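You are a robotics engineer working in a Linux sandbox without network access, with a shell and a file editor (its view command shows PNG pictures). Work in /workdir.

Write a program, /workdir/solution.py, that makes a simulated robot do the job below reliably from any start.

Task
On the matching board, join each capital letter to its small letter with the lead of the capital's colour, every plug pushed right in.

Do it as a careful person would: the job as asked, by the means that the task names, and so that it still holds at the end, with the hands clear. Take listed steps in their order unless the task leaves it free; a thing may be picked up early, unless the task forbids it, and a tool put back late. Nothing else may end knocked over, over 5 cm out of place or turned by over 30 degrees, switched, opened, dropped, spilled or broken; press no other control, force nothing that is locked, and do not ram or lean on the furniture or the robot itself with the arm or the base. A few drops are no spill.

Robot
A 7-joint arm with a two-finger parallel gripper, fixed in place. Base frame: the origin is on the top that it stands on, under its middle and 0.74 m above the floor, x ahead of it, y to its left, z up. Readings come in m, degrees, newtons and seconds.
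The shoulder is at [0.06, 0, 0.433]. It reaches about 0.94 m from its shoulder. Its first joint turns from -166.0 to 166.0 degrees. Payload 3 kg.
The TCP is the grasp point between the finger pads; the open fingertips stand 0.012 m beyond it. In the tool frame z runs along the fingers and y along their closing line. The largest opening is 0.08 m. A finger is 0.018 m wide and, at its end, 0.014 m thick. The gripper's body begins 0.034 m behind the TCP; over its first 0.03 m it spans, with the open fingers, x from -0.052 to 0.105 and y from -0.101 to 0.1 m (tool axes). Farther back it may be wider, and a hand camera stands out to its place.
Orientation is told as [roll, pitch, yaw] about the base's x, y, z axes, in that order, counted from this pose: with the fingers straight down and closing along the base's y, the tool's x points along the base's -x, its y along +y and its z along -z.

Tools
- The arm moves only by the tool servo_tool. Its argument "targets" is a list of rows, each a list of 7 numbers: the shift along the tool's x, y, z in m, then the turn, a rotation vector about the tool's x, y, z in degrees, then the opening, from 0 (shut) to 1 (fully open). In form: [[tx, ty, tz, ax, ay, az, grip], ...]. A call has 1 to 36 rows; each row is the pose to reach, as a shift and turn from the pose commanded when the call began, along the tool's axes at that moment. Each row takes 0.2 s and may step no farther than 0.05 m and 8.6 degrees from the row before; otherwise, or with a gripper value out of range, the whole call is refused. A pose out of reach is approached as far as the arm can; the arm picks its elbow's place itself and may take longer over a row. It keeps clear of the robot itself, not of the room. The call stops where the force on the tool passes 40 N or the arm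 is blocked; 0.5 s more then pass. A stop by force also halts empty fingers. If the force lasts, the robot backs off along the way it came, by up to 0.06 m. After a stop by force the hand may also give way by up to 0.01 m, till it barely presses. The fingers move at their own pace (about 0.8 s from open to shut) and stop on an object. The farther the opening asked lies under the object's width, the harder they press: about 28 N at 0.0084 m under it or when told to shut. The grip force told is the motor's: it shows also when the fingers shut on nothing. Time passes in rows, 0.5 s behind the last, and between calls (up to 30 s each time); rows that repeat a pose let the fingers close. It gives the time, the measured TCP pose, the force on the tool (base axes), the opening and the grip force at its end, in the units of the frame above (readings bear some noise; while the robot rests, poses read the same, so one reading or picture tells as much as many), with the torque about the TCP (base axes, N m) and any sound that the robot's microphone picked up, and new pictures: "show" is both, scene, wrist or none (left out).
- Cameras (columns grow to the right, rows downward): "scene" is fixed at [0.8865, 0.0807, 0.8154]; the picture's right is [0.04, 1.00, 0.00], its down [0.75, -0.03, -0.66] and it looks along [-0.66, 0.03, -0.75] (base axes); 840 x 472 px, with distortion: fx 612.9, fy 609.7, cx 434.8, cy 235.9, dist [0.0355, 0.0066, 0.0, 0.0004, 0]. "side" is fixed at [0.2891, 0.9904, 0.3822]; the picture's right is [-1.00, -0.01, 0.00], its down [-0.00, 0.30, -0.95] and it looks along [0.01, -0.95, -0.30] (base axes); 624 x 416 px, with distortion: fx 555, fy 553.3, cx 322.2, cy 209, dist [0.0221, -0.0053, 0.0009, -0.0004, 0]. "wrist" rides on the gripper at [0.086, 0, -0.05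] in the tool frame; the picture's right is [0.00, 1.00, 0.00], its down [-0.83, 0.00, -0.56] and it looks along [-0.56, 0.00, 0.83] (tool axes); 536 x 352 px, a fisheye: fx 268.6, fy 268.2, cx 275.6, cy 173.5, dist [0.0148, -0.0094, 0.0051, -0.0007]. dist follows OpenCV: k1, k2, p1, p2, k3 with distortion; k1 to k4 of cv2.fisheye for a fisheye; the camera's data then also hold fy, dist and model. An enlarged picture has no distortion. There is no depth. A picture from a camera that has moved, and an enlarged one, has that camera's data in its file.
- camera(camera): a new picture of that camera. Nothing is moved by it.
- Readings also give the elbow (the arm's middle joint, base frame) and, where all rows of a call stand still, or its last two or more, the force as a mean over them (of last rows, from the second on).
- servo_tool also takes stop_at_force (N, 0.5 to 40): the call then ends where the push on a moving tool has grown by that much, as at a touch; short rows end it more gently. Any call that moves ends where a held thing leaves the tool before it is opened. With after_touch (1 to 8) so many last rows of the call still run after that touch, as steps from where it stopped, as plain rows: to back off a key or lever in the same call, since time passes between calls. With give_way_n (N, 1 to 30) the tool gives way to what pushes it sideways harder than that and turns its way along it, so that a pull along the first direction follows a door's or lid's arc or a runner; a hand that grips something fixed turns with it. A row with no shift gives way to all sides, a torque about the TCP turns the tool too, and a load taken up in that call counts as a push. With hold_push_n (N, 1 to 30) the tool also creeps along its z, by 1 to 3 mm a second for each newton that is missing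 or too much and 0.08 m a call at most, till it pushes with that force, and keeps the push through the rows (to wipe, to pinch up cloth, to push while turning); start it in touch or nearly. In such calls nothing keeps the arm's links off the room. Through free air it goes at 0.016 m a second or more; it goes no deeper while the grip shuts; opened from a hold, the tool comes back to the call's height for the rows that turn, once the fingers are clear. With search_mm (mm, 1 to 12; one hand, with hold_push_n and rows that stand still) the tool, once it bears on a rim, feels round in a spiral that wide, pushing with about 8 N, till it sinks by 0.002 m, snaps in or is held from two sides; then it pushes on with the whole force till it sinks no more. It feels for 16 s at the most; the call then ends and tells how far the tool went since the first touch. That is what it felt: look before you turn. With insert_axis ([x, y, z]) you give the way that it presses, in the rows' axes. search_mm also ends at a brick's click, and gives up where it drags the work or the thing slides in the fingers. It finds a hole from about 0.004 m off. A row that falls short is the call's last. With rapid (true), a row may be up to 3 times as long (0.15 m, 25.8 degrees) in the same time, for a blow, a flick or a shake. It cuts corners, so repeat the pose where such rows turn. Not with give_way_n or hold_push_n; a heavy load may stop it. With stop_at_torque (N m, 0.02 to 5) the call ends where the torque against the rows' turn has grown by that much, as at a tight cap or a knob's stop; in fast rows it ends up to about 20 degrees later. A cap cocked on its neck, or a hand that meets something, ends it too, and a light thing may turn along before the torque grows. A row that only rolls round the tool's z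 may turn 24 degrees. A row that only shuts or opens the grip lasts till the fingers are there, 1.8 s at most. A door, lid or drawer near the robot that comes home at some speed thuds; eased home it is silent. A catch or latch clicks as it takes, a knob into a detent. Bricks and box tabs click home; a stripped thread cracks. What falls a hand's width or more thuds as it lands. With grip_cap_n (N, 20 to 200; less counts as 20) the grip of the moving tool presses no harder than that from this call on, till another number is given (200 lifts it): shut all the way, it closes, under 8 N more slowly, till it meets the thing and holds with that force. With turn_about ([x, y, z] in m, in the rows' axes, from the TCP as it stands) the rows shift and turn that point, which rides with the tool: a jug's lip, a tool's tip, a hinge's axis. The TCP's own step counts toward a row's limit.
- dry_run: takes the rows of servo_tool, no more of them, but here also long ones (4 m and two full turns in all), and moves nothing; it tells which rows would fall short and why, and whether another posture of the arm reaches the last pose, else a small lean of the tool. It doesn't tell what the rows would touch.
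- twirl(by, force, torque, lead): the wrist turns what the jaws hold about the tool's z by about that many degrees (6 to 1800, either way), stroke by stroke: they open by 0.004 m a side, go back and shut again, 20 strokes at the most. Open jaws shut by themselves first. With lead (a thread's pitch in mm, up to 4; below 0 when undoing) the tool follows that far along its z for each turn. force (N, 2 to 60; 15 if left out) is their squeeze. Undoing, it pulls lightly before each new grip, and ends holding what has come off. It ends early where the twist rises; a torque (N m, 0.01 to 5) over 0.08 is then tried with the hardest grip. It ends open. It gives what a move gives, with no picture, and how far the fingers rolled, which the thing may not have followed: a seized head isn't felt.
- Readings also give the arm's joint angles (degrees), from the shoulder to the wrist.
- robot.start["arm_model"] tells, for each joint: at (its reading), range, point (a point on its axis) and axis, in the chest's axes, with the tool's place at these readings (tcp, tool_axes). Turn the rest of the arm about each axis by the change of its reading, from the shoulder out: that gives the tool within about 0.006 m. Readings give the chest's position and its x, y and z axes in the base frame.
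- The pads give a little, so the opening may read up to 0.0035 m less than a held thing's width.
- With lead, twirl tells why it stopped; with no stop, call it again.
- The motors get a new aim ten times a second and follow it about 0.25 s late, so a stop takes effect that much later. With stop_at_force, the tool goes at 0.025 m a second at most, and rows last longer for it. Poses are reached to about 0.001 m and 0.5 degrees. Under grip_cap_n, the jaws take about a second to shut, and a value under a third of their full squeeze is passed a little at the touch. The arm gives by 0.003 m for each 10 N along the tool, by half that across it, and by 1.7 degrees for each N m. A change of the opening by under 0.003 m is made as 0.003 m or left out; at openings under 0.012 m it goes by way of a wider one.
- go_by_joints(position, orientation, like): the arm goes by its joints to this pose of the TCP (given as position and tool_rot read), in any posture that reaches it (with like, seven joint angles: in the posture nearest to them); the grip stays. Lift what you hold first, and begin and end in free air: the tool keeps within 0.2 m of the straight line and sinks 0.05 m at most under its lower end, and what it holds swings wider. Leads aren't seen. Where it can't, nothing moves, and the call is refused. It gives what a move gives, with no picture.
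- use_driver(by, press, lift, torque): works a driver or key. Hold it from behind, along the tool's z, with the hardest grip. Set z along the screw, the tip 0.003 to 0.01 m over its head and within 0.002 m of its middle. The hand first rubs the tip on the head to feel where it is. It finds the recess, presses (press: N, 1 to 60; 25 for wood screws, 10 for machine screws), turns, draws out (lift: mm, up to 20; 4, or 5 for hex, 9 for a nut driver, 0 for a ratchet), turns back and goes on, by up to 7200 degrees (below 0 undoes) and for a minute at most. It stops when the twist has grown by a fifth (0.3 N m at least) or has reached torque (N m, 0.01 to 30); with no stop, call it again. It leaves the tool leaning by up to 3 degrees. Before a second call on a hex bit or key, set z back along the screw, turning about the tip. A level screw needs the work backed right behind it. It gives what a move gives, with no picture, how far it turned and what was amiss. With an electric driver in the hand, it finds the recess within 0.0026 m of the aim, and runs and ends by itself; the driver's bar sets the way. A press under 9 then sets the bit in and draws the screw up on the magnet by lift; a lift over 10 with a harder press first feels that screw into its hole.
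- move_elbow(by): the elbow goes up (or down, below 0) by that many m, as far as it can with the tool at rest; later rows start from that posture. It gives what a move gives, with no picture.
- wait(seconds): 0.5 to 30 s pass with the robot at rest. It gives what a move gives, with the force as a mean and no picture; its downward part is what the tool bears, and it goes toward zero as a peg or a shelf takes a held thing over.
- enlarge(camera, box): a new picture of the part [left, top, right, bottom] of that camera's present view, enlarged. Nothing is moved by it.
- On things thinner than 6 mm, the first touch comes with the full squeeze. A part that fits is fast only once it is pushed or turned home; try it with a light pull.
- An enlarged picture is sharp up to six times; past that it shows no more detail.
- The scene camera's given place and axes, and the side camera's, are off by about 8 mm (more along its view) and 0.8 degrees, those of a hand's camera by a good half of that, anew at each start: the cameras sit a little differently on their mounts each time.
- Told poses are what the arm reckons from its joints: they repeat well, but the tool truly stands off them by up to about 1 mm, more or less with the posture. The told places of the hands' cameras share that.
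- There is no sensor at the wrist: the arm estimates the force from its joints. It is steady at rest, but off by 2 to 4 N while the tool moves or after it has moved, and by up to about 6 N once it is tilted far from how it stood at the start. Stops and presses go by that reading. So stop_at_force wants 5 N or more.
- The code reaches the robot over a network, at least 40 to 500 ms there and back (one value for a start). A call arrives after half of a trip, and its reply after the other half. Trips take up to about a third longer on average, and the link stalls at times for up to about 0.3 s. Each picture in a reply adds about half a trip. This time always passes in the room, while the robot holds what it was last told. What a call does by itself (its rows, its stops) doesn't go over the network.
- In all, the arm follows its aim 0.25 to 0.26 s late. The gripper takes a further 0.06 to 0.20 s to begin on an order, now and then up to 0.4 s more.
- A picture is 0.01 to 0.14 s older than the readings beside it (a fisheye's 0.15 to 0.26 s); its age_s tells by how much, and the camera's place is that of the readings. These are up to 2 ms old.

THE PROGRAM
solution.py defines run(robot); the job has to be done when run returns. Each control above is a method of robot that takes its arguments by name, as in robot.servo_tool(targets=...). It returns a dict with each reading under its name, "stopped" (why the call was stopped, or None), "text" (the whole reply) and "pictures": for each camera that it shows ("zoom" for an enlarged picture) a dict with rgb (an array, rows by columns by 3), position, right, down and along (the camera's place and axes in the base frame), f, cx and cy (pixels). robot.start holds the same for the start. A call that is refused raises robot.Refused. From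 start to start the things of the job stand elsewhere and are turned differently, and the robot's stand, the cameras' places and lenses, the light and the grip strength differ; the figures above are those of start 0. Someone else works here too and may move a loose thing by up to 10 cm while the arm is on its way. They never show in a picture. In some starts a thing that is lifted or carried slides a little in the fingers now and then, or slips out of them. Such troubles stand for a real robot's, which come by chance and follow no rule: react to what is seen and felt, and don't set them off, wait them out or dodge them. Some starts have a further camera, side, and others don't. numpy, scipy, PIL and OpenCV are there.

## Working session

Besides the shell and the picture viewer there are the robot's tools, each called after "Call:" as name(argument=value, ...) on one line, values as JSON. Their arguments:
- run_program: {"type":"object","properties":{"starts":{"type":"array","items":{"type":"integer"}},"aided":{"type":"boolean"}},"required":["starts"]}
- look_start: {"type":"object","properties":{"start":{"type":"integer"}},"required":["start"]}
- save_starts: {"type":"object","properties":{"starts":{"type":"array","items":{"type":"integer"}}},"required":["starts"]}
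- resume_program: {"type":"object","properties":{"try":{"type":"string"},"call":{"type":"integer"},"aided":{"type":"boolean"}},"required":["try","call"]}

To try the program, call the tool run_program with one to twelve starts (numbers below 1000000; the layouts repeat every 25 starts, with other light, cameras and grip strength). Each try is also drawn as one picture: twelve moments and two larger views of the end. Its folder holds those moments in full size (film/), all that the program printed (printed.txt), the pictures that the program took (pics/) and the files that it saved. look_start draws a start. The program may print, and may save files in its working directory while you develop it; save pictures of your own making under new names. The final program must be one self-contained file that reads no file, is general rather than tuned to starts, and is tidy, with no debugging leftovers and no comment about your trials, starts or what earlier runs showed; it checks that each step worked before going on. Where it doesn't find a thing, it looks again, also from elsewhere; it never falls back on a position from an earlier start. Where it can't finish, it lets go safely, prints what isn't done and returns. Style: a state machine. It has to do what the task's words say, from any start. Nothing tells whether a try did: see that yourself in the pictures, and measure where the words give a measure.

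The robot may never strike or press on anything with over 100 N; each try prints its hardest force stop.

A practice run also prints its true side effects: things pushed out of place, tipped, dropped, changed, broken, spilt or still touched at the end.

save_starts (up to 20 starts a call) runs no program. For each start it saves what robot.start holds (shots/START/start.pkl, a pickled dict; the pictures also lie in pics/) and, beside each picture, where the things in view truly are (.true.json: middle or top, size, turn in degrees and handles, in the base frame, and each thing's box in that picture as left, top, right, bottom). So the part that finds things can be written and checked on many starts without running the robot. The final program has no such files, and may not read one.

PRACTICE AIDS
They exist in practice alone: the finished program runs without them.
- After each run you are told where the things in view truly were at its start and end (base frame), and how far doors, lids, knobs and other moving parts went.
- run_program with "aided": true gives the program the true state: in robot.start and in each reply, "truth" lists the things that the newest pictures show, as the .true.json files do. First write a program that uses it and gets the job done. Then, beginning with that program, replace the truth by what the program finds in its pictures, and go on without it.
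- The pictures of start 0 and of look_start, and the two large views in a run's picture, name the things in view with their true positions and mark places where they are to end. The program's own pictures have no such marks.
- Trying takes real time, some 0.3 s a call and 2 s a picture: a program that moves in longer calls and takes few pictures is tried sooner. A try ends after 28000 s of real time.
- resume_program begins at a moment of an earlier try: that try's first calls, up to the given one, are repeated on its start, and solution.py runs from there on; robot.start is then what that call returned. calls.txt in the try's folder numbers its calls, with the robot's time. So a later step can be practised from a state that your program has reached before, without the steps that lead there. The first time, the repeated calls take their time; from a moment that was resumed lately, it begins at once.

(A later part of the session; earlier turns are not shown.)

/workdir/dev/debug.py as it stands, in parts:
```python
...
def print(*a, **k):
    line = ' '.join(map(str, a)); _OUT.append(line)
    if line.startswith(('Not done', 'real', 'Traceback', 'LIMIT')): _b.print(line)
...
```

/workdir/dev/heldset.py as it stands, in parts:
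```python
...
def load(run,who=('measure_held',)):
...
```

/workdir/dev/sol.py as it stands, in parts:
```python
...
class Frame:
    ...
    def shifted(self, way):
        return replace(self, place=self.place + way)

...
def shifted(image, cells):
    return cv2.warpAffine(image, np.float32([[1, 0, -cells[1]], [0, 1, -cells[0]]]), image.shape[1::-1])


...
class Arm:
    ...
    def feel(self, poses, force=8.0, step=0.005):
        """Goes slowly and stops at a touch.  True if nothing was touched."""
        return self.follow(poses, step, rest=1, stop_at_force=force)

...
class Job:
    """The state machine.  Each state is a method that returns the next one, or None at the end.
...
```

```bash
cd /workdir/dev; cat parts/70_plan.py
```

```text
# ----------------------------------------------------------------------------- room for the hand

def lattice(xs, ys, zs):
    return np.stack(np.meshgrid(xs, ys, zs), -1).reshape(-1, 3)


def finger_points(opening):
    ys = opening / 2 + np.array([0.0, 0.005, 0.01, 0.014])
    pads = lattice([-0.009, -0.003, 0.003, 0.009], [*ys, *-ys], [0.012, 0.007, 0.002, -0.008])
    ys = opening / 2 + np.array([0.002, 0.014, 0.026])
    return np.concatenate([pads, lattice([-0.0105, 0.0105], [*ys, *-ys], [-0.02, -0.03])])


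def body_points():
    span = np.linspace(-0.101, 0.101, 19)
    ring = np.array([heading(angle) for angle in range(0, 360, 30)])
    corners = [(0.091, -0.084), (0.109, -0.070), (0.096, -0.0515), (0.076, -0.064), (0.06, -0.08), (0.045, -0.09)]
    camera = np.concatenate([np.linspace(*side, 5, endpoint=False) for side in zip(corners, corners[1:])])
    return np.concatenate([
        lattice([-0.019, 0.0, 0.019], span, [-0.036]), lattice([-0.024, 0.024], span[::2], [-0.06, -0.085]),
        lattice([-0.052, -0.04], [-0.018, -0.006, 0.006, 0.018], [-0.048, -0.058, -0.07, -0.085]),
        [(x, y, z) for x, z in camera for y in (-0.0125, 0.0125)],
        *[ring * size - [0, 0, back] for size, back in ((0.046, 0.112), (0.05, 0.15), (0.06, 0.19), (0.06, 0.24))]])


BODY = body_points()


def table_outline(picture):
    """The lowest and highest corner of the wooden top, as far as the picture shows it."""
    grid = Grid((-0.2, -0.9), (0.9, 0.9), 0.005)
    points = grid.points(0.0)
    wood = wood_colour(picture)
    warm = (chroma(picture.sample(points)) @ wood / (wood @ wood) > 0.68) & picture.shows(points)
    labels, count = ndimage.label(ndimage.binary_opening(warm, iterations=3))
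    top = labels == 1 + np.bincount(labels.ravel(), minlength=2)[1:].argmax()
    x, y = np.ma.array(grid.x, mask=~top), np.ma.array(grid.y, mask=~top)
    return np.array([[np.ma.median(x.min(0)), np.ma.median(y.min(1))], [np.ma.median(x.max(0)), np.ma.median(y.max(1))]])


@dataclass
class Room:
    """What the hand has to keep clear of."""
    board: Board
    table: np.ndarray
    seated: dict = field(default_factory=dict)      # socket: lead

    def clearance(self, points):
        gaps = [box_gap(self.board.local(points), np.append(BOARD_MIDDLE, -0.05), np.append(BOARD_HALF, 0.05)),
                stand_gap(points)]
        for index in self.seated:
            foot = self.board.socket(index)
            gaps.append(segment_gap(points, foot, foot + (BARREL + RELIEF - 0.004) * UP) - PLUG_RADIUS)
        return min(gap.min() for gap in gaps)

    def stands(self, plug, eye=None):
        """Whether a plug that was seen (from eye alone, if given) is one of those in the sockets."""
        axes = [self.board.socket(index) + np.outer([0.0, 0.015, 0.03], UP) for index in self.seated]
        return any(segment_gap(axis, plug.middle, plug.middle if eye is None else eye).min() < 0.012 for axis in axes)

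    def anchor(self, lead):
        """The top of the lead's plug that is in a socket, if there is one."""
        return next((self.board.socket(index) + (BARREL + RELIEF) * UP for index in self.seated if self.seated[index] == lead), None)

    def support(self, point):
        return self.board.place[2] if self.board.gap(point) < 0 else 0.0

    def table_margin(self, points):
        return min((points[..., :2] - self.table[0]).min(), (self.table[1] - points[..., :2]).min())


class Clutter:
    """Where the leads lie on the table, and where they pass over it at these heights, as all of the pictures show it."""

    def __init__(self, pictures, palette, board, grid, heights=()):
        def found(lead, z):
            points = grid.points(z)
            seen = np.array([picture.shows(points) for picture in pictures])
            shares = np.array([picture.sample(points, palette.mask(picture, lead)) for picture in pictures])
            lying = (np.where(seen, shares, 1.0).min(0) > 0.3) & (board.gap(points) > 0.004)
            lying &= seen.all(0) if z in heights else seen.any(0)
            labels, _ = ndimage.label(ndimage.binary_dilation(lying, iterations=2))
            spans = [0] + [np.hypot(r.stop - r.start, c.stop - c.start) for r, c in ndimage.find_objects(labels)]
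            return lying & (np.array(spans)[labels] * grid.step > (0.012 if z in heights else 0.035))

        self.grid, self.plugs = grid, []
        self.leads = [found(lead, CORD_RADIUS) for lead in range(len(palette.colours))]
        self.traces = [np.any([lying, *[found(lead, z) for z in heights]], axis=0) for lead, lying in enumerate(self.leads)]

    def plugs_of(self, lead):
        return [plug for plug in self.plugs if plug.lead == lead]

    def distances(self, maps):
        """How far it is from each cell to anything on these maps."""
        free = ~np.any([np.zeros_like(self.leads[0]), *maps], axis=0)
        return np.minimum(cv2.distanceTransform(free.astype(np.uint8), cv2.DIST_L2, 5) * self.grid.step, 1.0)

    def strangers(self, lead, raised=False):
        return self.distances([cells for other, cells in enumerate(self.traces if raised else self.leads) if other != lead])

    def lies_under(self, lead, other):
        """Whether the other lead's cord hides more pieces of this one's than the other way round."""
        disc = cv2.getStructuringElement(cv2.MORPH_ELLIPSE, (21, 21))
        hidden = []
        for lower, upper in ((lead, other), (other, lead)):
            wide = cv2.dilate(self.leads[lower].astype(np.uint8), np.ones((3, 3), np.uint8))
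            hidden.append(ndimage.label(self.leads[upper] & (cv2.morphologyEx(wide, cv2.MORPH_CLOSE, disc) > wide))[1])
        return hidden[0] > hidden[1]

    def held_down_at(self, lead, board, plug):
        """The place to lift a lead over by this plug: where its cord goes under the board, else a little way along it."""
        cells = self.grid.points(0.0)[self.leads[lead]]
        edge = cells[board.gap(cells) < 0.012]
        if len(edge) > 3:
            return edge[segment_gap(edge, *plug.at([0.0, 0.25])).argmin()]
        toward = level(cells.mean(0) - plug.middle) if len(cells) else np.zeros(3)
        return level(plug.middle) + unit(toward) * min(np.linalg.norm(toward), 0.08)

    def cords(self, lead):
        """Places on the lead's cord, each with the way that it runs there."""
        cells = np.argwhere(self.leads[lead]) * self.grid.step + self.grid.low
        left, found = cells, []
        while len(left):
            near = cells[np.linalg.norm(cells - left[0], axis=1) < 0.009]
            left = left[np.linalg.norm(left - left[0], axis=1) > 0.012]
            if len(near) > 8:
                spread, ways = np.linalg.eigh(np.cov(near.T))
                if spread[0] < 0.0019 ** 2 and spread[1] > 0.004 ** 2:
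                    found.append((level(near.mean(0), CORD_RADIUS), level(ways[:, 1])))
        return found


# ----------------------------------------------------------------------------- planning

@dataclass
class Grasp:
    pose: Frame
    opening: float
    cost: float
    plug: Plug              # for a grasp of the cord, only its place and direction
    by_cord: bool
    slack: float            # how far it may be taken from the lead's other plug
    covered: bool = False   # whether another lead passes over the place

    @property
    def approach(self):
        """From where the hand last looks, down to the grasp."""
        return [clear_of(self.pose), self.pose.shifted(0.02 * UP), self.pose]


def clear_of(pose):
    """The pose a little higher, and near the robot's stand also farther out."""
    return pose.shifted(0.06 * UP + heading(bearing(pose.place)) * np.clip(0.30 - radius(pose.place), 0.0, 0.05))


def finger_drop(lean):
    """How far the leaning fingers reach below the TCP."""
    return 0.009 * abs(np.sin(np.radians(lean))) + 0.012 * np.cos(np.radians(lean))


def pinch(point, yaw, lean, support):
    return Frame(level(point, max(point[2], support + finger_drop(lean))), hand_axes(yaw, lean))


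def from_behind(middle, way, lean=PICK_LEAN):
    """The pose for the right grasp of a plug that lies flat on the table."""
    return pinch(level(middle - (GRIP_BACK - BARREL / 2) * way), azimuth(way) + 180, lean, 0.0)


def leans(least, dip=0.0):
    """The leans (cost, lean) of the hand that hold a plug with this dip at more than the least angle."""
    most = min(PICK_LEAN, GRIP_ANGLE - dip)
    return [(less / 14, most - less) for less in (0, 3, 6, 12) if most - less + dip > least + 1.5]


def least_angle(index):
    return CAPITAL_ANGLE if SOCKETS[index][1] > 0 else SMALL_ANGLE


def gripped(lead):
    """A plug in the tool's axes, as the right grasp holds it."""
    plug = Plug(lead, PLUG_RADIUS * UP, heading(0.0))
    return plug.seen_from(from_behind(plug.middle, plug.axis))


def grip_angle(held):
    return np.degrees(np.arctan2(held.axis[2], abs(held.axis[0])))


def awkwardness(pose):
    """0 for a pose that the arm takes easily, about 1 where it hardly can."""
    wrist = pose.at([0, 0, -WRIST])
    outward = heading(bearing(pose.place))
    folded = (0.35 - np.linalg.norm(wrist - SHOULDER)) / 0.07
    bent_back = (pose.axes[:, 2] @ outward - 0.58) / 0.18
    cramped = (0.21 - radius(pose.place) + 0.07 * pose.axes[:, 2] @ outward) / 0.06
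    return max(folded, bent_back, cramped, (radius(wrist) - 0.62) / 0.1, 0.0)


def pressed_flat(plug, room):
    """How the plug will lie once the leaning hand has pressed its rising cord down."""
    support = room.support(plug.tip)
    if min(plug.tip[2], plug.middle[2] - 0.002) > support + 0.0075 or plug.dip > 28.0 or room.support(plug.at(0.07)) != support:
        return plug
    axis = heading(azimuth(plug.axis))
    return Plug(plug.lead, level(plug.tip - (PIN + BARREL / 2) * axis, support + PLUG_RADIUS), axis)


def grasps(room, clutter, lead, index, tried):
    """The ways to take the lead that there is room for, best first; those like the poses tried before come late.

    The best is from behind a plug, leaning so that it can go straight to its socket.  Any
    other grasp of a plug, or at last of the cord, only serves to lay it down somewhere better.
    """
    strangers, overhead = clutter.strangers(lead), clutter.strangers(lead, raised=True)
    anything = clutter.distances(clutter.leads)
    plugs, anchor, found = clutter.plugs_of(lead), room.anchor(lead), []

    def offer(point, yaw, lean, opening, cost, plug, by_cord=False, slack=TAUT):
        grasp = Grasp(pinch(point, yaw, lean, room.support(point)), opening, cost, plug, by_cord, slack)
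        effort = awkwardness(grasp.pose)
        if effort > 1.3 or grasp.pose.at(BODY)[:, 2].min() < 0.004:
            return
        fingers = finger_points(opening)
        hand = np.concatenate([fingers, BODY])
        clear = room.clearance(np.concatenate([pose.at(BODY) for pose in grasp.approach]))
        if clear < 0.003 or room.clearance(grasp.pose.shifted(0.004 * UP).at(fingers)) < 0.003:
            return
        points = grasp.pose.at(hand)
        low = points[points[:, 2] < grasp.pose.place[2] + 0.02]
        jaws = point + np.outer(np.linspace(-0.5, 0.5, 9) * opening, grasp.pose.axes[:, 1])
        loose = [segment_gap(np.concatenate([low, jaws]), *other.at([-0.004, BARREL + 0.004])).min() - PLUG_RADIUS
                 for other in clutter.plugs if other is not plug]
        treads = points[:len(fingers)][points[:len(fingers), 2] < 0.005]
        slot = jaws + np.multiply.outer([-0.009, 0.0, 0.009], heading(yaw))[:, None]
        loose += [clutter.grid.read(anything, treads, 0.05).min(initial=0.05), clutter.grid.read(strangers, slot, 0.05).min()]
        if min(loose) > 0.001:
            loose.append(clutter.grid.read(overhead, slot, 0.05).min())
            grasp.covered = loose[-1] < 0.001
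            grasp.cost += 1.5 * effort ** 2 + max(1 - clear / 0.015, 0) + max(1 - min(loose) / 0.005, 0) + 6.0 * grasp.covered
            grasp.cost += sum(2.0 * grasp.pose.near(pose, 0.015, 20.0) + grasp.pose.near(pose, 0.02, 181.0) for pose in tried)
            found.append(grasp)

    for plug in plugs:
        flat, ahead = pressed_flat(plug, room), azimuth(plug.axis)
        for slant in (0, -12, 12, -24, 24, -40, 40, -55, 55):
            opening = (2 * PLUG_RADIUS + 0.018 * abs(np.sin(np.radians(slant)))) / np.cos(np.radians(slant)) + 0.011
            for cost, lean in leans(least_angle(index), flat.dip) if abs(slant) < 30 else []:
                offer(flat.at(GRIP_BACK), ahead + 180 + slant, lean, opening, cost + abs(slant) / 20, plug)
            for side, lean in product((180, 0), (35, 20, 0, -15, -30)):
                offer(plug.middle, ahead + side + slant, lean, opening,
                      3.5 + abs(slant) / 20 + 1.5 * (side == 0) + abs(lean - 10) / 60, plug)
    for point, way in clutter.cords(lead):
        ends = [(np.linalg.norm(plug.at(BARREL + RELIEF + 0.02) - point), plug) for plug in plugs]
        out = TAUT - 0.1 if anchor is None else np.linalg.norm(point - anchor)
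        distance, plug = min(ends, key=lambda end: end[0], default=(max(TAUT - out, 0.03), None))
        ahead = azimuth(way if plug is None else way * np.sign(way @ (plug.middle - point)))
        for slant, side, lean in product((0, -30, 30), (180, 0), (20, 0, -20)):
            offer(point, ahead + side + slant, lean, 0.014 + abs(slant) * 0.0003,
                  7.5 + 15 * distance + abs(slant) / 30 + (side == 0) / 2 + abs(lean) / 60,
                  Plug(lead, point, heading(ahead)), True, min(max(TAUT - 0.03 - 1.5 * distance, out), TAUT))
    return sorted(found, key=lambda grasp: grasp.cost)


def berth_cost(room, grid, strangers, middle, way, least):
    """How poor a place this is for a plug to lie in until it is taken at the least angle or more."""
    margin = room.table_margin(middle + np.outer([0.03, -0.1], way))
    crowd = grid.read(strangers, middle + np.outer([0.03, 0.0, -0.04], way), 0.1).min()
    cramped = np.inf
    for cost, lean in leans(least):
        if cost < cramped:
            pose = from_behind(middle, way, lean)
            clear = room.clearance(pose.at(BODY))
            cramped = min(cramped, cost + 2 * awkwardness(pose) ** 2 + 2 * max(1 - clear / 0.035, 0) ** 2 + 3 * (clear < 0.004))
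    return (cramped + 3 * max(1 - margin / 0.09, 0) ** 2 + 10 * (margin < 0.02) + 2.5 * max(1 - crowd / 0.06, 0) ** 2
            + 6 * max(1 - (middle[0] - WALL) / 0.22, 0) ** 2)


def trails(room, clutter, lead, index):
    """The directions (cost, way) from a capital in which to leave its lead's other plug lying, best first.

    The hand pushes the cord behind the capitals' row, so only from the row's ends can it run toward the front.
    """
    strangers = clutter.strangers(lead)
    loose = clutter.distances([lying for k, lying in enumerate(clutter.leads) if k != lead and k not in room.seated.values()])
    socket = room.board.socket(index)
    empty = np.array([room.board.socket(k) for k in range(len(SOCKETS)) if k != index and k not in room.seated])
    angles = np.arange(-45 if index == len(COLUMNS) - 1 else 0, 226 if index == 0 else 181, 3)

    def cost(way):
        cord = socket + np.outer(np.linspace(0.06, TETHER, 20), way)
        crossed = clutter.grid.read(loose, cord, 0.1).min() < 0.015
        covered = (segment_gap(empty, socket, cord[-1]) < 0.025).sum()
        cramped = max(1 - box_gap(cord, STAND_MIDDLE, STAND_HALF).min() / 0.04, 0)
        return berth_cost(room, clutter.grid, strangers, cord[-1], way, SMALL_ANGLE) + 1.5 * crossed + 0.5 * covered + 2 * cramped

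    ways = [heading(azimuth(room.board.axes[:, 0]) + angle) for angle in angles]
    left, found = sorted(((cost(way), way) for way in ways), key=lambda entry: entry[0]), []
    while left:
        found.append(left[0])
        left = [entry for entry in left if entry[1] @ found[-1][1] < 0.9]
    return found


def free_berths(room, clutter, lead, index, source):
    """Places (cost, middle, way) for a plug of a loose lead that was taken up at source; its cord needs a free lane."""
    strangers = clutter.strangers(lead)
    for middle in Grid(room.table[0] + 0.06, room.table[1] - 0.06, 0.035).points(0.0).reshape(-1, 3):
        distance = np.linalg.norm(level(middle - source))
        if distance < 0.4 and room.board.gap(middle) > 0.04 and 0.24 < radius(middle) < 0.6:
            for way in map(heading, range(0, 360, 20)):
                lane = middle - np.outer(np.linspace(0.05, 0.35, 11), way)
                gap = min(clutter.grid.read(strangers, lane, 0.1).min(), room.clearance(lane), room.table_margin(lane))
                cost = 2 * distance + 2.5 * max(1 - gap / 0.05, 0)
                if cost < 5.0:
                    yield cost + berth_cost(room, clutter.grid, strangers, middle, way, least_angle(index)), middle, way


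def tethered_berths(room, clutter, lead, index, source, reach):
    """The same for a plugged lead, within reach of its socket.  Once let go, the plug tends to point away from there."""
    strangers, anchor = clutter.strangers(lead), level(room.anchor(lead))
    for angle, short in product(range(0, 360, 6), (0.0, 0.025, 0.05)):
        middle = anchor + (reach - short) * heading(angle)
        if room.board.gap(middle) > 0.02 and 0.22 < radius(middle) < 0.62:
            costs = {turn: berth_cost(room, clutter.grid, strangers, middle, heading(angle + turn), least_angle(index))
                     for turn in (0, -20, 20)}
            for turn, cost in costs.items():
                yield ((cost + costs[0]) / 2 + abs(turn) / 40 + 6 * short + 1.5 * np.linalg.norm(level(middle - source)),
                       middle, heading(angle + turn))


def straightened(held, index):
    """The plug as its socket has to pivot it in the fingers, if it is held too flat for the hand to have room."""
    lack = np.clip(least_angle(index) - grip_angle(held), 0.0, PIVOT)
    axis = turned([0.0, -np.radians(lack), 0.0]) @ held.axis
    return Plug(held.lead, held.at(GRIP_BACK) + (GRIP_BACK - BARREL / 2) * axis, axis)


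def upright(held, board, index, turn, height):
    """The pose that holds the plug's tip this high over a socket, the hand leaning off over the small letters."""
    axis = straightened(held, index).axis
    behind = unit(np.cross(axis, np.cross([0.0, 0.0, -1.0], axis)))
    down, back = -board.axes[:, 2], board.axes @ heading(turn - 90.0)
    axes = np.column_stack([down, back, np.cross(down, back)]) @ np.array([axis, behind, np.cross(axis, behind)])
    return Frame(board.socket(index) - height * down - axes @ held.tip, axes)


def insertion_turns(room, held, index):
    """The ways (cost, turn) that the hand has room to lean in while it pushes this plug home, best first."""
    found = []
    for turn in (0, -5, 5, -10, 10, -20, 20, -30, 30, -45, 45) if grip_angle(held) > least_angle(index) - PIVOT else ():
        home = upright(straightened(held, index), room.board, index, turn, -PIN)
        hand = home.at(np.concatenate([BODY, finger_points(0.026)]))
        clear = min(room.clearance(hand), hand[:, 2].min() - 0.004)
        if clear > 0.001:
            found.append((abs(turn) / 50 + max(1 - clear / 0.005, 0), turn))
    return sorted(found)


def cord_on_socket(board, index, views):
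    """Where a cord lies on a socket's disc, as all these (picture, masks) views show it, and the way off the disc."""
    spots = lattice(*[np.arange(-0.0075, 0.0076, 0.0005)] * 2, CORD_RADIUS)
    spots = spots[np.linalg.norm(spots[:, :2], axis=1) < 0.0072]
    points = board.at(SOCKETS[index] + spots)[None]
    shares = np.min([[picture.sample(points, mask)[0] for mask in masks] for picture, masks in views], axis=0)
    covered = spots[shares.max(0) > 0.5] * [1, 1, 0]
    if len(covered) < 20:
        return None
    middle = covered.mean(0)
    across = middle if np.linalg.norm(middle) > 0.003 else level(np.linalg.eigh(np.cov(covered[:, :2].T))[1][:, 0])
    return board.axes @ middle, board.axes @ unit(across if across @ middle >= 0 else -across)


def loop_behind(board, sockets, views):
    """Places on a plugged lead's loop behind the capitals, taken to be at the height of the robot's base plate."""
    middle = (board.socket(sockets[0]) + board.socket(sockets[1])) / 2
    points = Grid(middle - 0.17, middle + 0.17, 0.001).points(STAND_HALF[2])
    loop = np.any([(picture.sample(points, mask) > 0.4) & picture.shows(points) for picture, mask in views], axis=0)
    return points[loop & (np.linalg.norm((points - middle)[..., :2], axis=-1) < 0.17) & (board.local(points)[..., 1] > 0.06)]


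def plate_gap(points):
    """How far these places are from the robot's base plate, seen from above; the very nearest may be strays."""
    gaps = box_gap(points[:, :2], STAND_MIDDLE[:2], STAND_HALF[:2])
    return np.partition(gaps, 5)[5] if len(gaps) > 20 else np.inf


def dragged(board, index, way):
    """The board once it has been drawn along the table by one of its sockets."""
    lever = level(board.socket(index) - board.place)
    axes = turned(np.cross(lever, way) / (lever @ lever + BOARD_GYRATION ** 2)) @ board.axes
    return Board(board.socket(index) + way - axes @ SOCKETS[index], axes)


def best_pull(board, origin, sockets, loops):
    """The socket and the way to draw the board by, to take these places on its loops off the base plate; or None."""
    pulls = []
    for index, length, angle in product(sockets, np.arange(0.01, 0.07, 0.005), range(-70, 71, 10)):
        moved = dragged(board, index, length * heading(angle))
        gap = plate_gap(moved.at(board.local(loops))) if moved.near(origin, 0.045, 24.0) else -np.inf
        if gap > plate_gap(loops) + 0.003:
            cost = np.linalg.norm(moved.place - origin.place) + 0.3 * length + 4.0 * max(0.025 - gap, 0.0)
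            pulls.append((cost, index, length * heading(angle)))
    return min(pulls, key=lambda pull: pull[0])[1:] if pulls else None
```

```bash
cd /workdir/dev; cat > y4.py <<'EOF'
FROM = ('034_start53', 302, 'lift')
LIMIT = 5000
STOP = lambda j: j.now == 'overlook'
def PREP(j):
    spy = j.arm.robot; orig = spy._r
    class R:
        def __getattr__(s, name):
            v = getattr(orig, name)
            if name != 'servo_tool': return v
            def call(**kw):
                r = v(show='scene', **kw)
                cv2.imwrite('c%03d.jpg' % spy.n, r['pictures']['scene']['rgb'][:, :, ::-1])
                return r
            return call
    spy._r = R()
EOF
./mk.sh resume.py y4.py; cat mk.sh
```

```text
#!/bin/sh
cd /workdir/dev; cat parts/*.py debug.py $@ > ../solution.py; python3 -m pyflakes ../solution.py 2>/dev/null; python3 -c "
import sys; sys.path.insert(0,'..'); import solution"
```

Call:
resume_program(try="034_start53", call=302, aided=true)

```text
start 53: the program ran to its end; ended at 666 s after 34 calls; force stops 0; side effects: none; picture: runs/035_start53/film.png
truly, at the start (base frame, m): pink lead middle [0.172, 0.017, 0.003]; pink plug middle [0.219, -0.088, 0.006], turned 14.0 degrees; pink plug middle [0.181, -0.101, 0.006], turned 14.0 degrees; yellow lead middle [0.253, -0.098, 0.007]; yellow plug middle [0.317, -0.194, 0.006], turned 23.0 degrees; yellow plug middle [0.28, -0.21, 0.006], turned 23.0 degrees; green lead middle [0.348, -0.088, 0.004]; green plug middle [0.428, -0.172, 0.006], turned 32.0 degrees; green plug middle [0.393, -0.194, 0.007], turned 30.0 degrees; blue lead middle [0.347, 0.44, 0.004]; blue plug middle [0.236, 0.472, 0.006], turned -118.0 degrees; blue plug middle [0.255, 0.509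, 0.007], turned -120.0 degrees; matching board middle [0.247, 0.219, 0.021], turned 78.0 degrees
truly, at the end (base frame, m): pink lead middle [0.436, -0.003, 0.042]; pink plug middle [0.318, -0.028, 0.052], turned -177.0 degrees; pink plug middle [0.535, 0.026, -0.1], turned -112.0 degrees; yellow lead middle [0.197, 0.139, 0.07]; yellow plug middle [0.297, 0.034, 0.052], turned 173.0 degrees; yellow plug middle [0.107, 0.28, 0.006], turned 22.0 degrees; green lead middle [0.177, 0.191, 0.044]; green plug middle [0.276, 0.097, 0.052], turned 151.0 degrees; green plug middle [0.078, 0.33, 0.006], turned 177.0 degrees; blue lead middle [0.175, 0.219, 0.031]; blue plug middle [0.216, 0.369, 0.006], turned 152.0 degrees; blue plug middle [0.254, 0.16, 0.052], turned 158.0 degrees; matching board middle [0.307, 0.073, 0.02], turned 109.0 degrees
LIMIT
real 174 t665 home [0, 1, 2, 3] seek0:2
```

```bash
cd /workdir/runs/035_start53; ls; cat trace.txt | cut -c1-200; python - <<'EOF'
import cv2,glob,numpy as np
fs=sorted(glob.glob('c*.jpg'))
print(len(fs))
sel=[f for f in fs if int(f[1:4]) in (304,307,308,310,312,313,316,326,328,329,330,331)]
ims=[]
for f in sel:
    im=cv2.imread(f); im=cv2.resize(im,(640,360)); cv2.putText(im,f,(3,15),0,0.6,(0,0,255),2); ims.append(im)
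while len(ims)%3: ims.append(ims[0]*0)
cv2.imwrite('/workdir/v/a.jpg',np.vstack([np.hstack(ims[k:k+3]) for k in range(0,len(ims),3)]),[1,88])
EOF
```

```text
c305.jpg
c307.jpg
c308.jpg
c310.jpg
c312.jpg
c313.jpg
c316.jpg
c317.jpg
c320.jpg
c321.jpg
c322.jpg
c323.jpg
c324.jpg
c325.jpg
c326.jpg
c327.jpg
c329.jpg
c330.jpg
c331.jpg
c332.jpg
c334.jpg
calls.txt
film
film.png
log.pkl
pics
printed.txt
solution.py
trace.txt
#302 t594 lift 
#308 t608 carry 
     trail az-57 c0.0
     turn 0 [  14    7   10  167   31   45 -174]
#313 t624 align 
     held True a49.4 grip[-6.7 -0.1  6.4] tilt 0.2 true 0 gap 0.0105
#318 t632 enter 
     held True a50.0 grip[-6.8 -0.1  6.4] tilt 0.5 true 0 gap 0.0105
     #323 STOP 10: dF as much as was ask [0.2133, 0.1254, 0.0762] F [0.8, 2.5, 2.0]
     tip [-0.3  0.4 -4.3]
#324 t642 push 
     #325 STOP 9: dF as much as was aske heard snap [0.2144, 0.1254, 0.0642] F [0.7, 1.9, 1.4]
     tip [ -0.   -0.5 -14.2]
#325 t644 release 
     stands -0.25 A [0.205, 0.127, 0.052]
#328 t649 leave 
     #331 heard thud [0.3117, 0.1474, 0.3387] F [-0.1, 1.5, -1.3]
LIMIT
real 174 t665 home [0, 1, 2, 3] seek0:2
21
```

View /workdir/v/a.jpg

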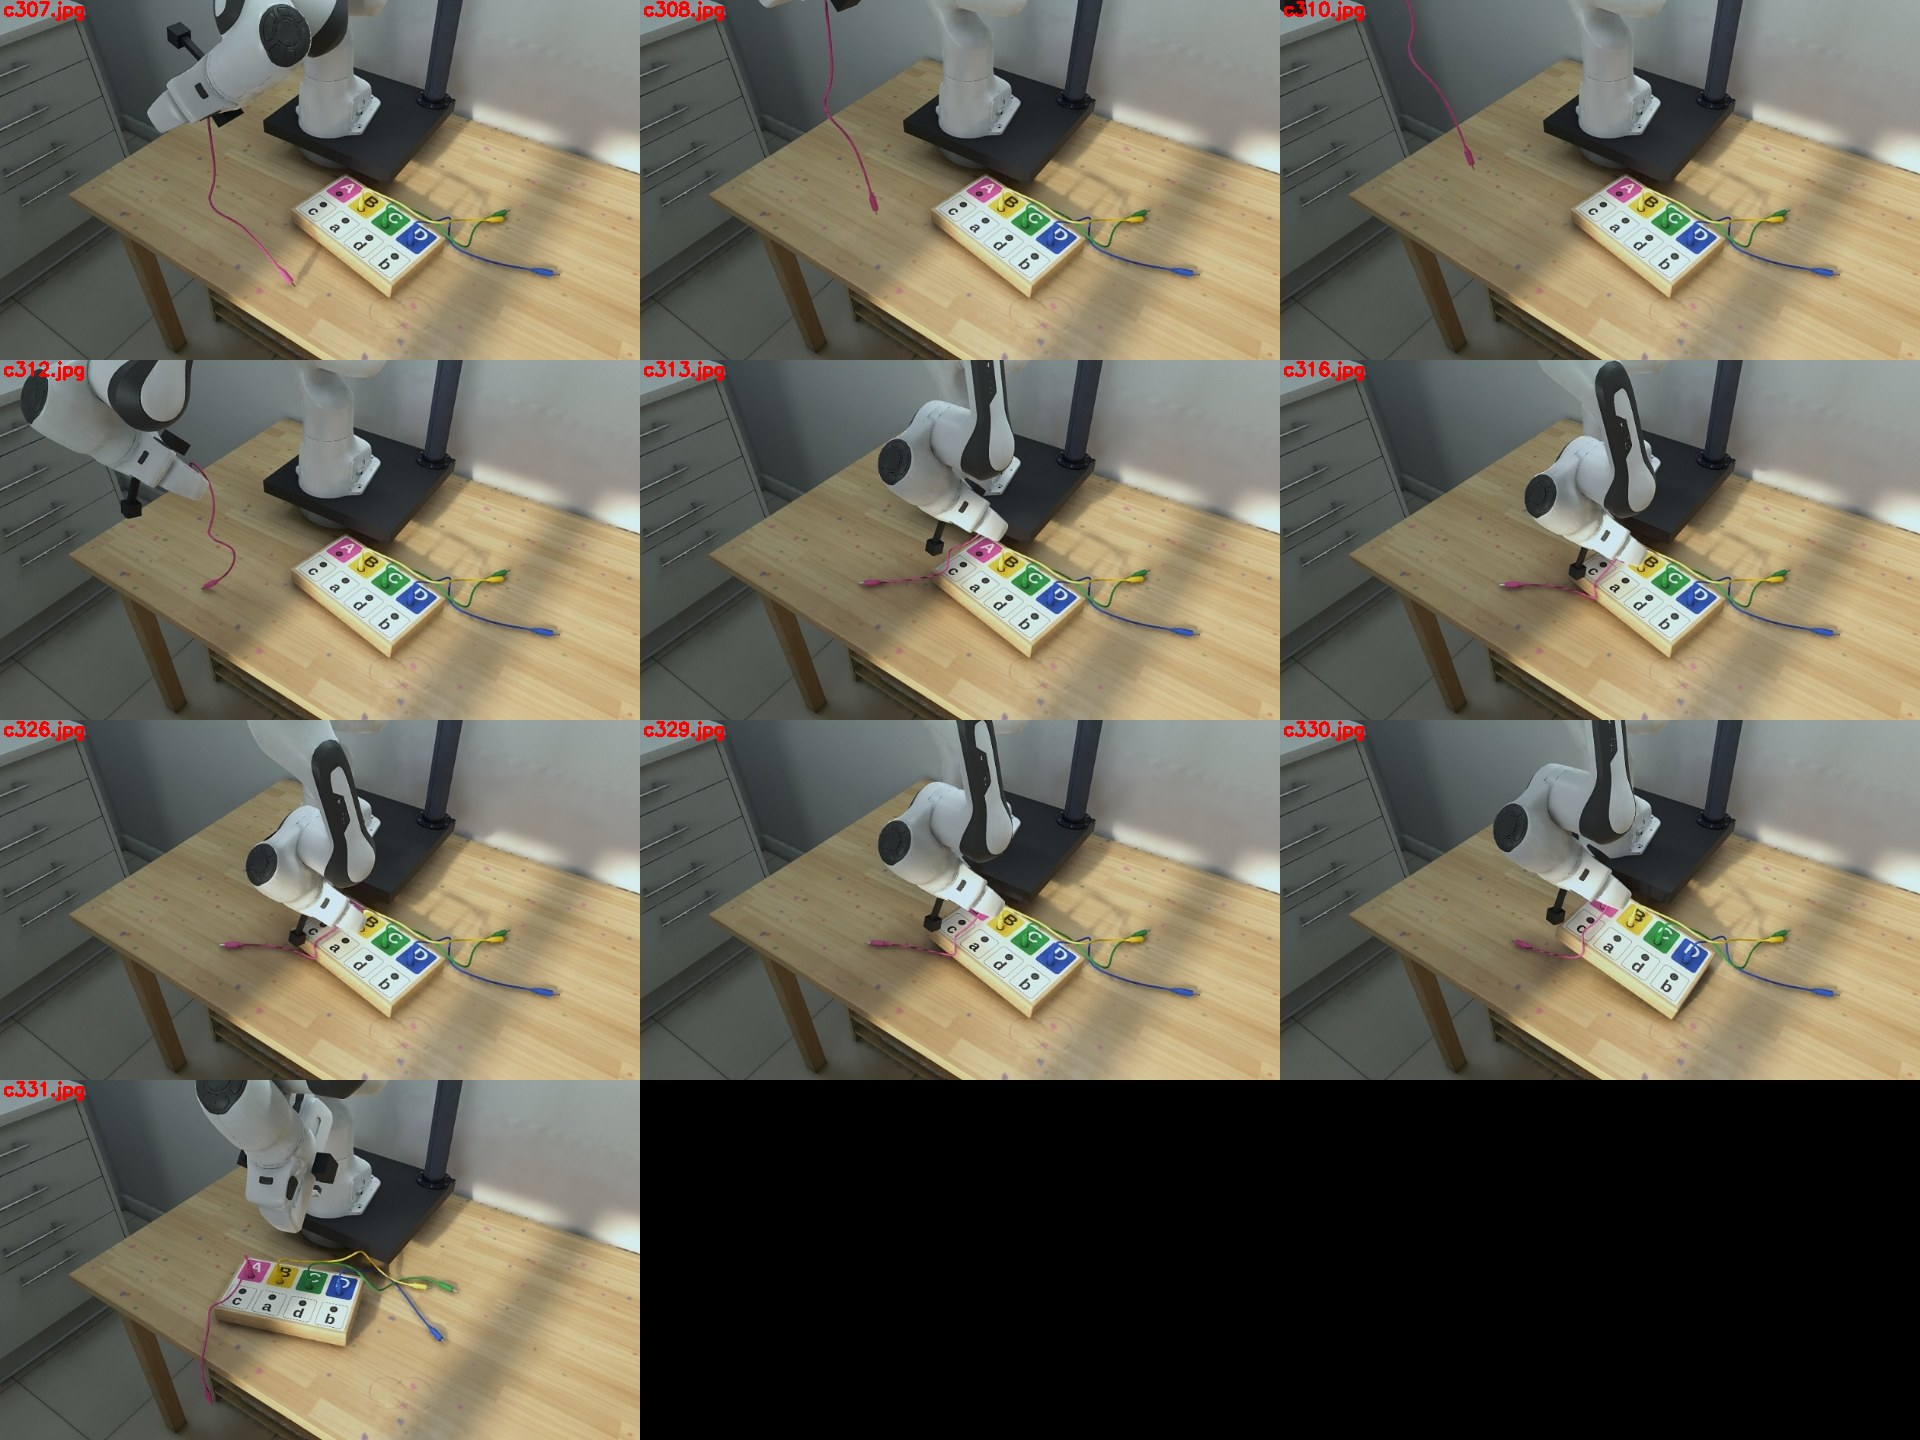

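```bash
cd /workdir/runs/035_start53; python - <<'EOF'
import cv2,glob,numpy as np
ims=[]
for n,(x,y) in ((312,(170,70)),(313,(340,170)),(325,(340,200)),(326,(340,200)),(327,(340,200)),(329,(340,190)),(330,(340,180))):
    im=cv2.imread('c%03d.jpg'%n)[y:y+130,x:x+160]; im=cv2.resize(im,None,fx=3,fy=3,interpolation=cv2.INTER_CUBIC); cv2.putText(im,str(n),(3,15),0,0.6,(0,0,255),2); ims.append(im)
while len(ims)%4: ims.append(ims[0]*0)
cv2.imwrite('/workdir/v/a.jpg',np.vstack([np.hstack(ims[k:k+4]) for k in range(0,len(ims),4)]),[1,88])
EOF
ls pics | tail -30; python -c "
import pickle
L=pickle.load(open('log.pkl','rb')); print(L[0]['start']['pictures'].keys())"
```

```text
368_scene.json
368_scene.png
369_scene.json
369_scene.png
370_scene.json
370_scene.png
371_scene.json
371_scene.png
372_scene.json
372_scene.png
373_scene.json
373_scene.png
374_scene.json
374_scene.png
375_zoom.json
375_zoom.png
376_scene.json
376_scene.png
377_scene.json
377_scene.png
378_scene.json
378_scene.png
379_scene.json
379_scene.png
381_scene.json
381_scene.png
382_zoom.json
382_zoom.png
383_zoom.json
383_zoom.png
dict_keys(['scene', 'wrist', 'side'])
```

View /workdir/v/a.jpg

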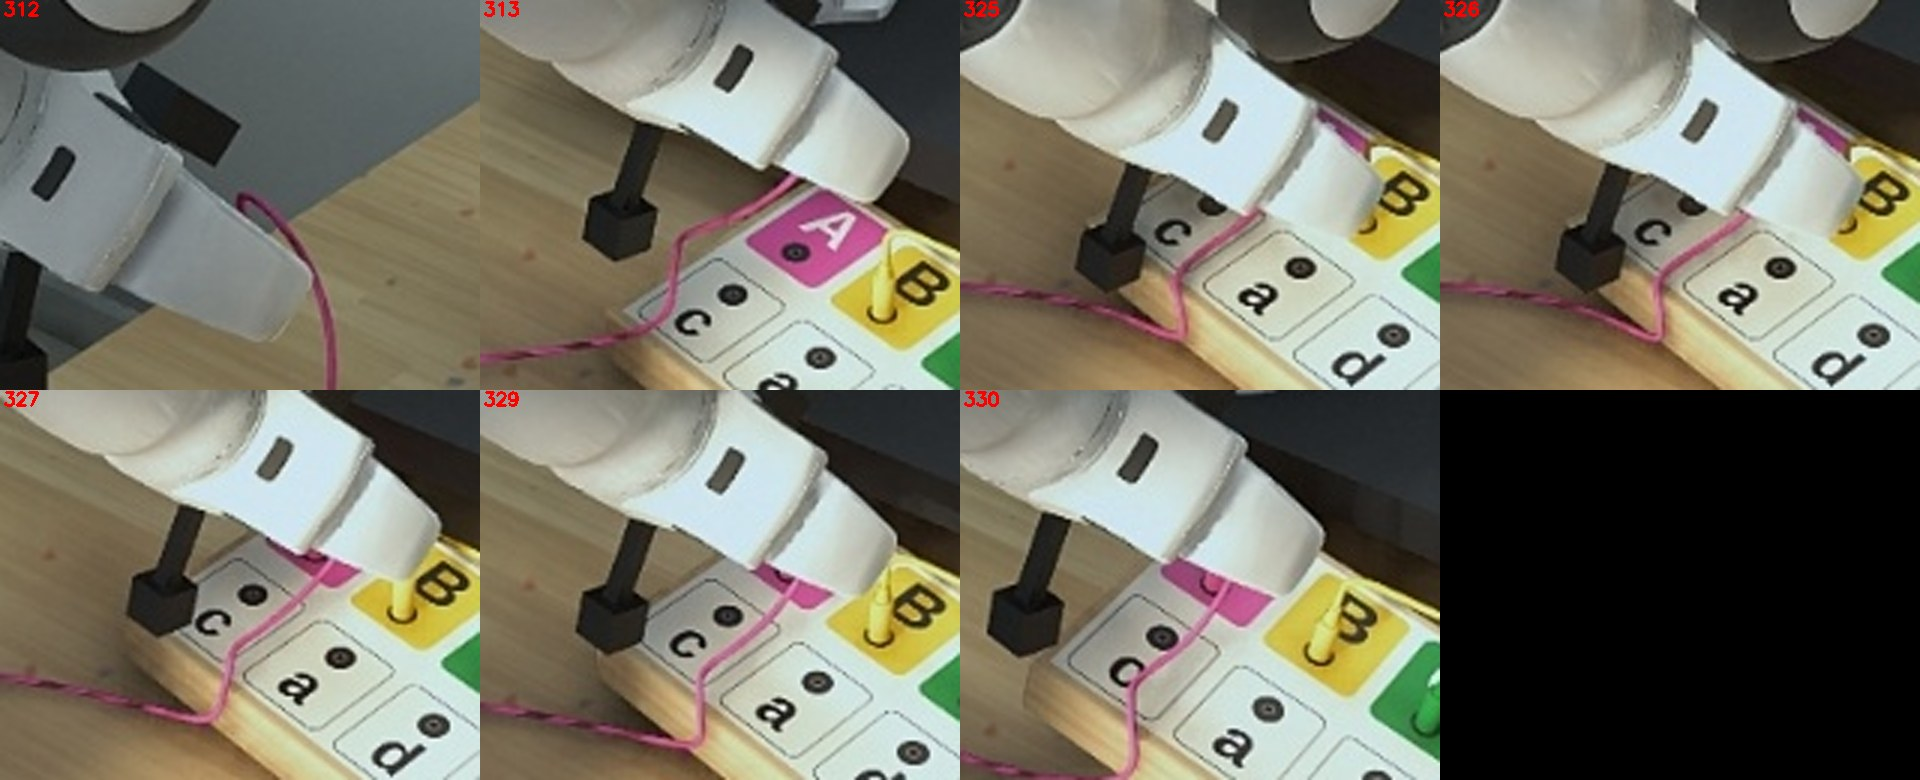

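```bash
cd /workdir/dev; cat > y4.py <<'EOF'
FROM = ('034_start53', 302, 'lift')
LIMIT = 5000
STOP = lambda j: j.now == 'leave'
def _leave(self):
    arm = self.arm
    def shot(k):
        for cam in ('wrist', 'side'):
            cv2.imwrite('c%s%d.jpg' % (cam, k), arm.robot.camera(camera=cam)['pictures'][cam]['rgb'][:, :, ::-1])
        r = arm.robot.wait(seconds=0.5)
        _b.print(k, r['position'], r['wrist_force'], r['ft_torque'], [t['centre'] for t in arm.robot.truth if 'board' in t['name']])
    shot(0)
    for k in range(1, 6):
        arm.feel([arm.pose.shifted(-0.018 * arm.pose.axes[:, 2])], 15.0)
        shot(k)
    return self.overlook
_leave.__name__ = 'leave'
Job.leave = _leave
EOF
./mk.sh resume.py y4.py
```

```text
(no output)
```

Call:
resume_program(try="034_start53", call=302, aided=true)

```text
start 53: the program ran to its end; ended at 669 s after 48 calls; force stops 0; side effects: lead pink is still touched; picture: runs/036_start53/film.png
truly, at the start (base frame, m): pink lead middle [0.172, 0.017, 0.003]; pink plug middle [0.219, -0.088, 0.006], turned 14.0 degrees; pink plug middle [0.181, -0.101, 0.006], turned 14.0 degrees; yellow lead middle [0.253, -0.098, 0.007]; yellow plug middle [0.317, -0.194, 0.006], turned 23.0 degrees; yellow plug middle [0.28, -0.21, 0.006], turned 23.0 degrees; green lead middle [0.348, -0.088, 0.004]; green plug middle [0.428, -0.172, 0.006], turned 32.0 degrees; green plug middle [0.393, -0.194, 0.007], turned 30.0 degrees; blue lead middle [0.347, 0.44, 0.004]; blue plug middle [0.236, 0.472, 0.006], turned -118.0 degrees; blue plug middle [0.255, 0.509, 0.007], turned -120.0 degrees; matching board middle [0.247, 0.219, 0.021], turned 78.0 degrees
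truly, at the end (base frame, m): pink lead middle [0.33, 0.117, 0.084]; pink plug middle [0.255, 0.123, 0.108], turned 165.0 degrees; pink plug middle [0.371, -0.013, 0.006], turned 8.0 degrees; yellow lead middle [0.188, 0.322, 0.081]; yellow plug middle [0.254, 0.187, 0.091], turned 155.0 degrees; yellow plug middle [0.053, 0.433, 0.007], turned -124.0 degrees; green lead middle [0.182, 0.363, 0.057]; green plug middle [0.253, 0.251, 0.075], turned 135.0 degrees; green plug middle [0.03, 0.435, 0.006], turned -122.0 degrees; blue lead middle [0.18, 0.396, 0.036]; blue plug middle [0.14, 0.56, 0.006], turned 21.0 degrees; blue plug middle [0.252, 0.315, 0.059], turned 142.0 degrees; matching board middle [0.276, 0.212, 0.052], turned 91.0 degrees
0 [0.2058, 0.1274, 0.0905] [1.7, 1.7, -2.8] [-0.22, -0.55, -0.07] [[0.247, 0.219, 0.02]]
1 [0.2162, 0.1254, 0.103] [-1.2, 1.3, -7.7] [-0.22, -0.55, 0.09] [[0.247, 0.22, 0.022]]
2 [0.2273, 0.1232, 0.1171] [-1.0, 1.2, -8.0] [-0.23, -0.54, 0.05] [[0.253, 0.218, 0.029]]
3 [0.2389, 0.121, 0.131] [-0.6, 1.9, -8.3] [-0.2, -0.49, -0.08] [[0.26, 0.216, 0.036]]
4 [0.2501, 0.1182, 0.1441] [0.8, 3.1, -8.6] [-0.37, -0.52, 0.01] [[0.268, 0.214, 0.044]]
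5 [0.2617, 0.1167, 0.1585] [0.4, 3.3, -9.1] [-0.32, -0.55, 0.05] [[0.276, 0.212, 0.052]]
LIMIT
real 185 t669 home [0, 1, 2, 3] seek0:2
```

```bash
cd /workdir/runs/036_start53; python - <<'EOF'
import cv2,glob,numpy as np
ims=[]
for k in (0,1,5):
    for cam in ('wrist','side'):
        im=cv2.imread('c%s%d.jpg'%(cam,k))
        if cam=='wrist': im=im[110:352,120:440]
        im=cv2.resize(im,(800,560),interpolation=cv2.INTER_CUBIC); cv2.putText(im,str(k),(3,15),0,0.6,(0,0,255),2); ims.append(im)
cv2.imwrite('/workdir/v/a.jpg',np.vstack([np.hstack(ims[k:k+2]) for k in range(0,len(ims),2)]),[1,88])
EOF
```

```text
(no output)
```

View /workdir/v/a.jpg

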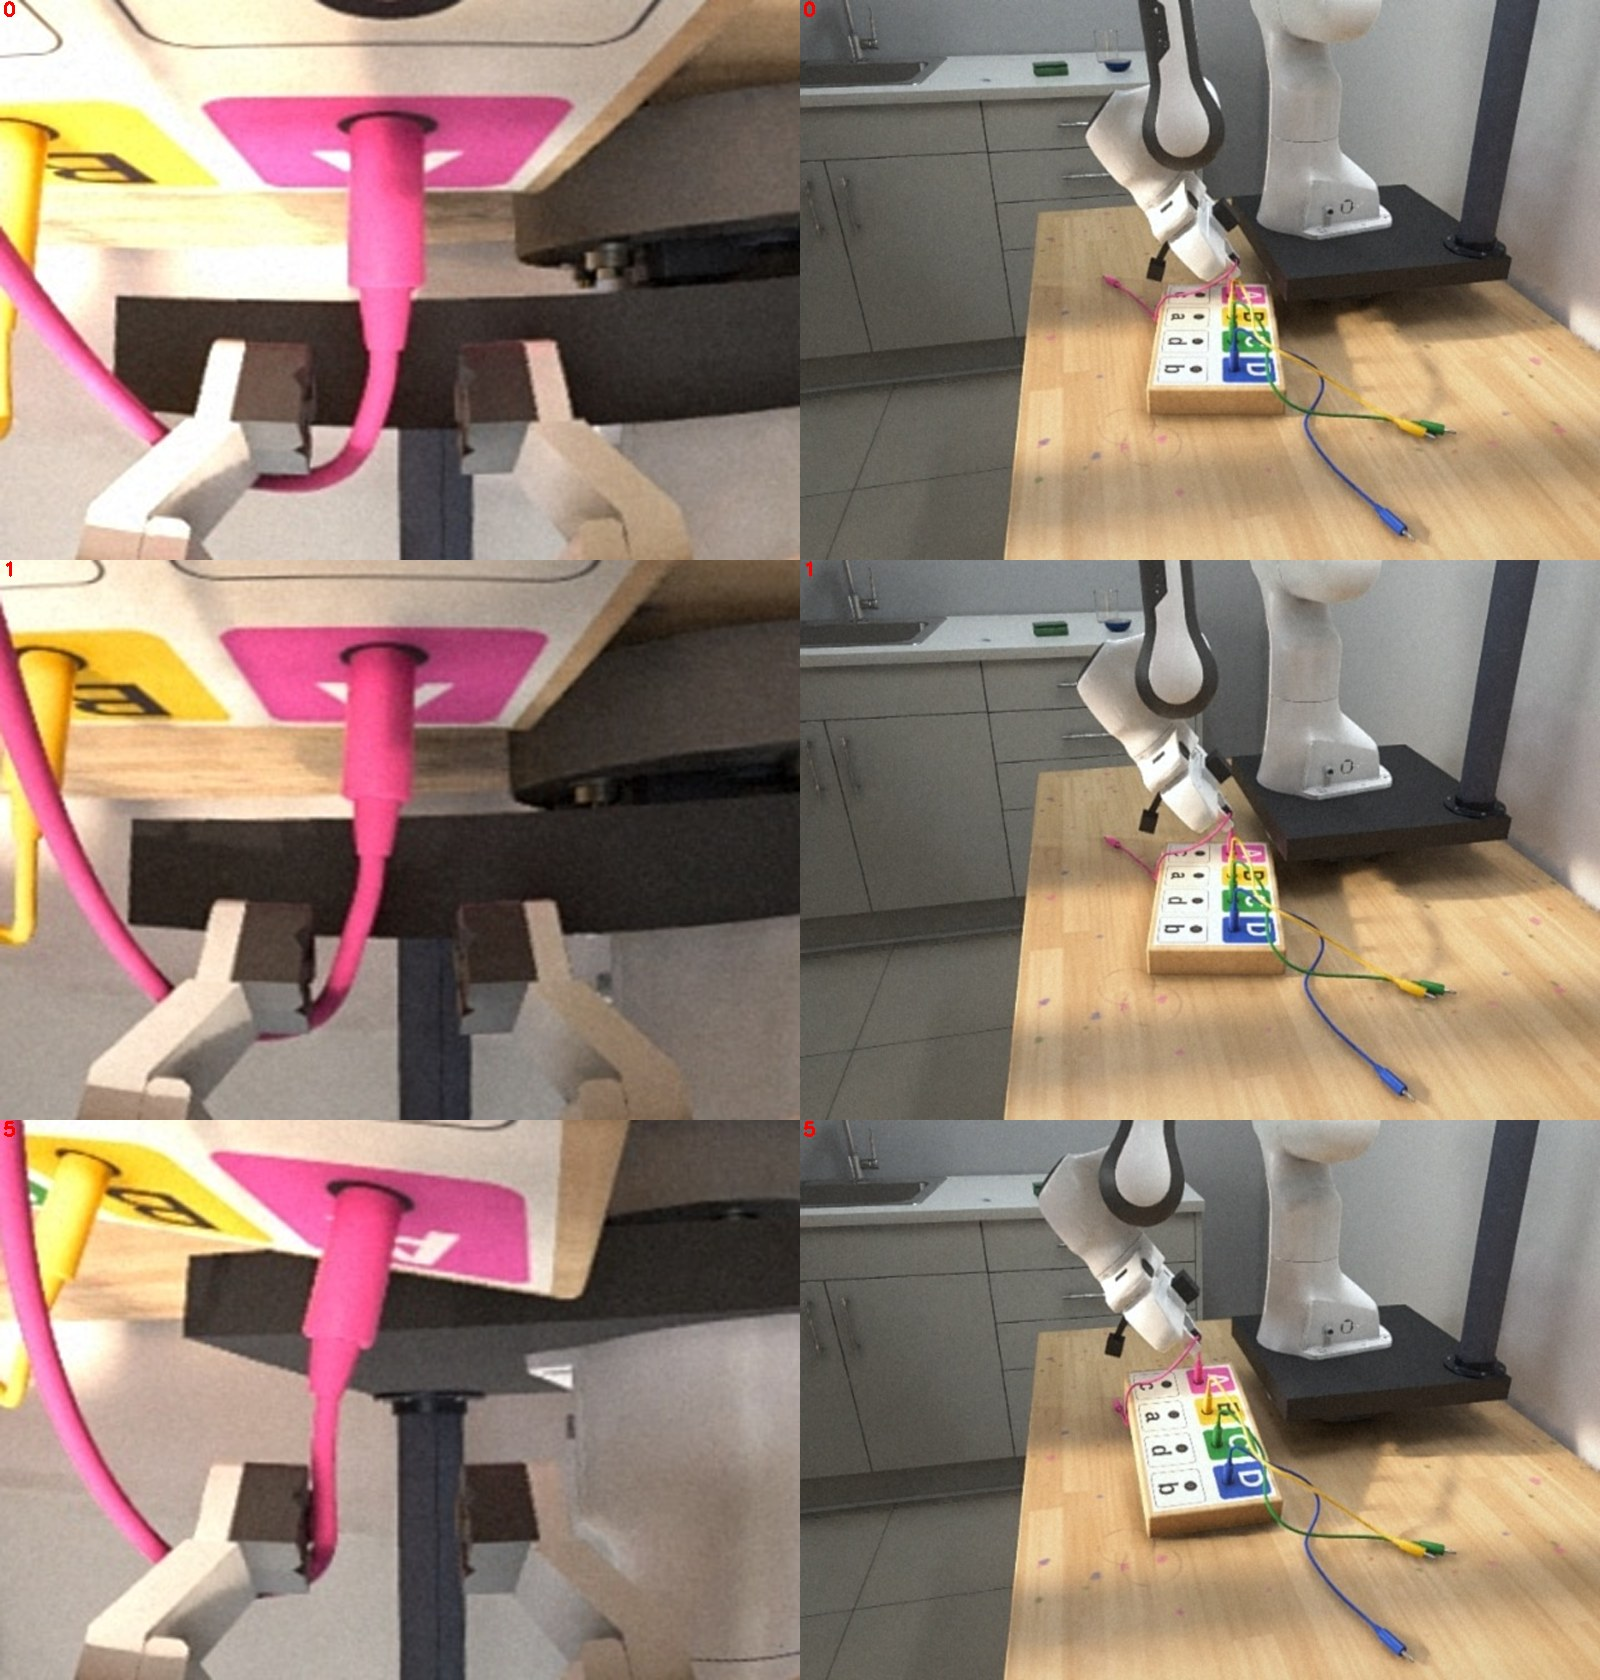

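```bash
cd /workdir/dev; sed -i 's/arm.pose.shifted(-0.018 \* arm.pose.axes\[:, 2\])/arm.pose.shifted(0.018 * (unit(self.toward_hand() + 0.2 * UP) if k < 4 else -arm.pose.axes[:, 2]))/' y4.py; ./mk.sh resume.py y4.py
```

```text
(no output)
```

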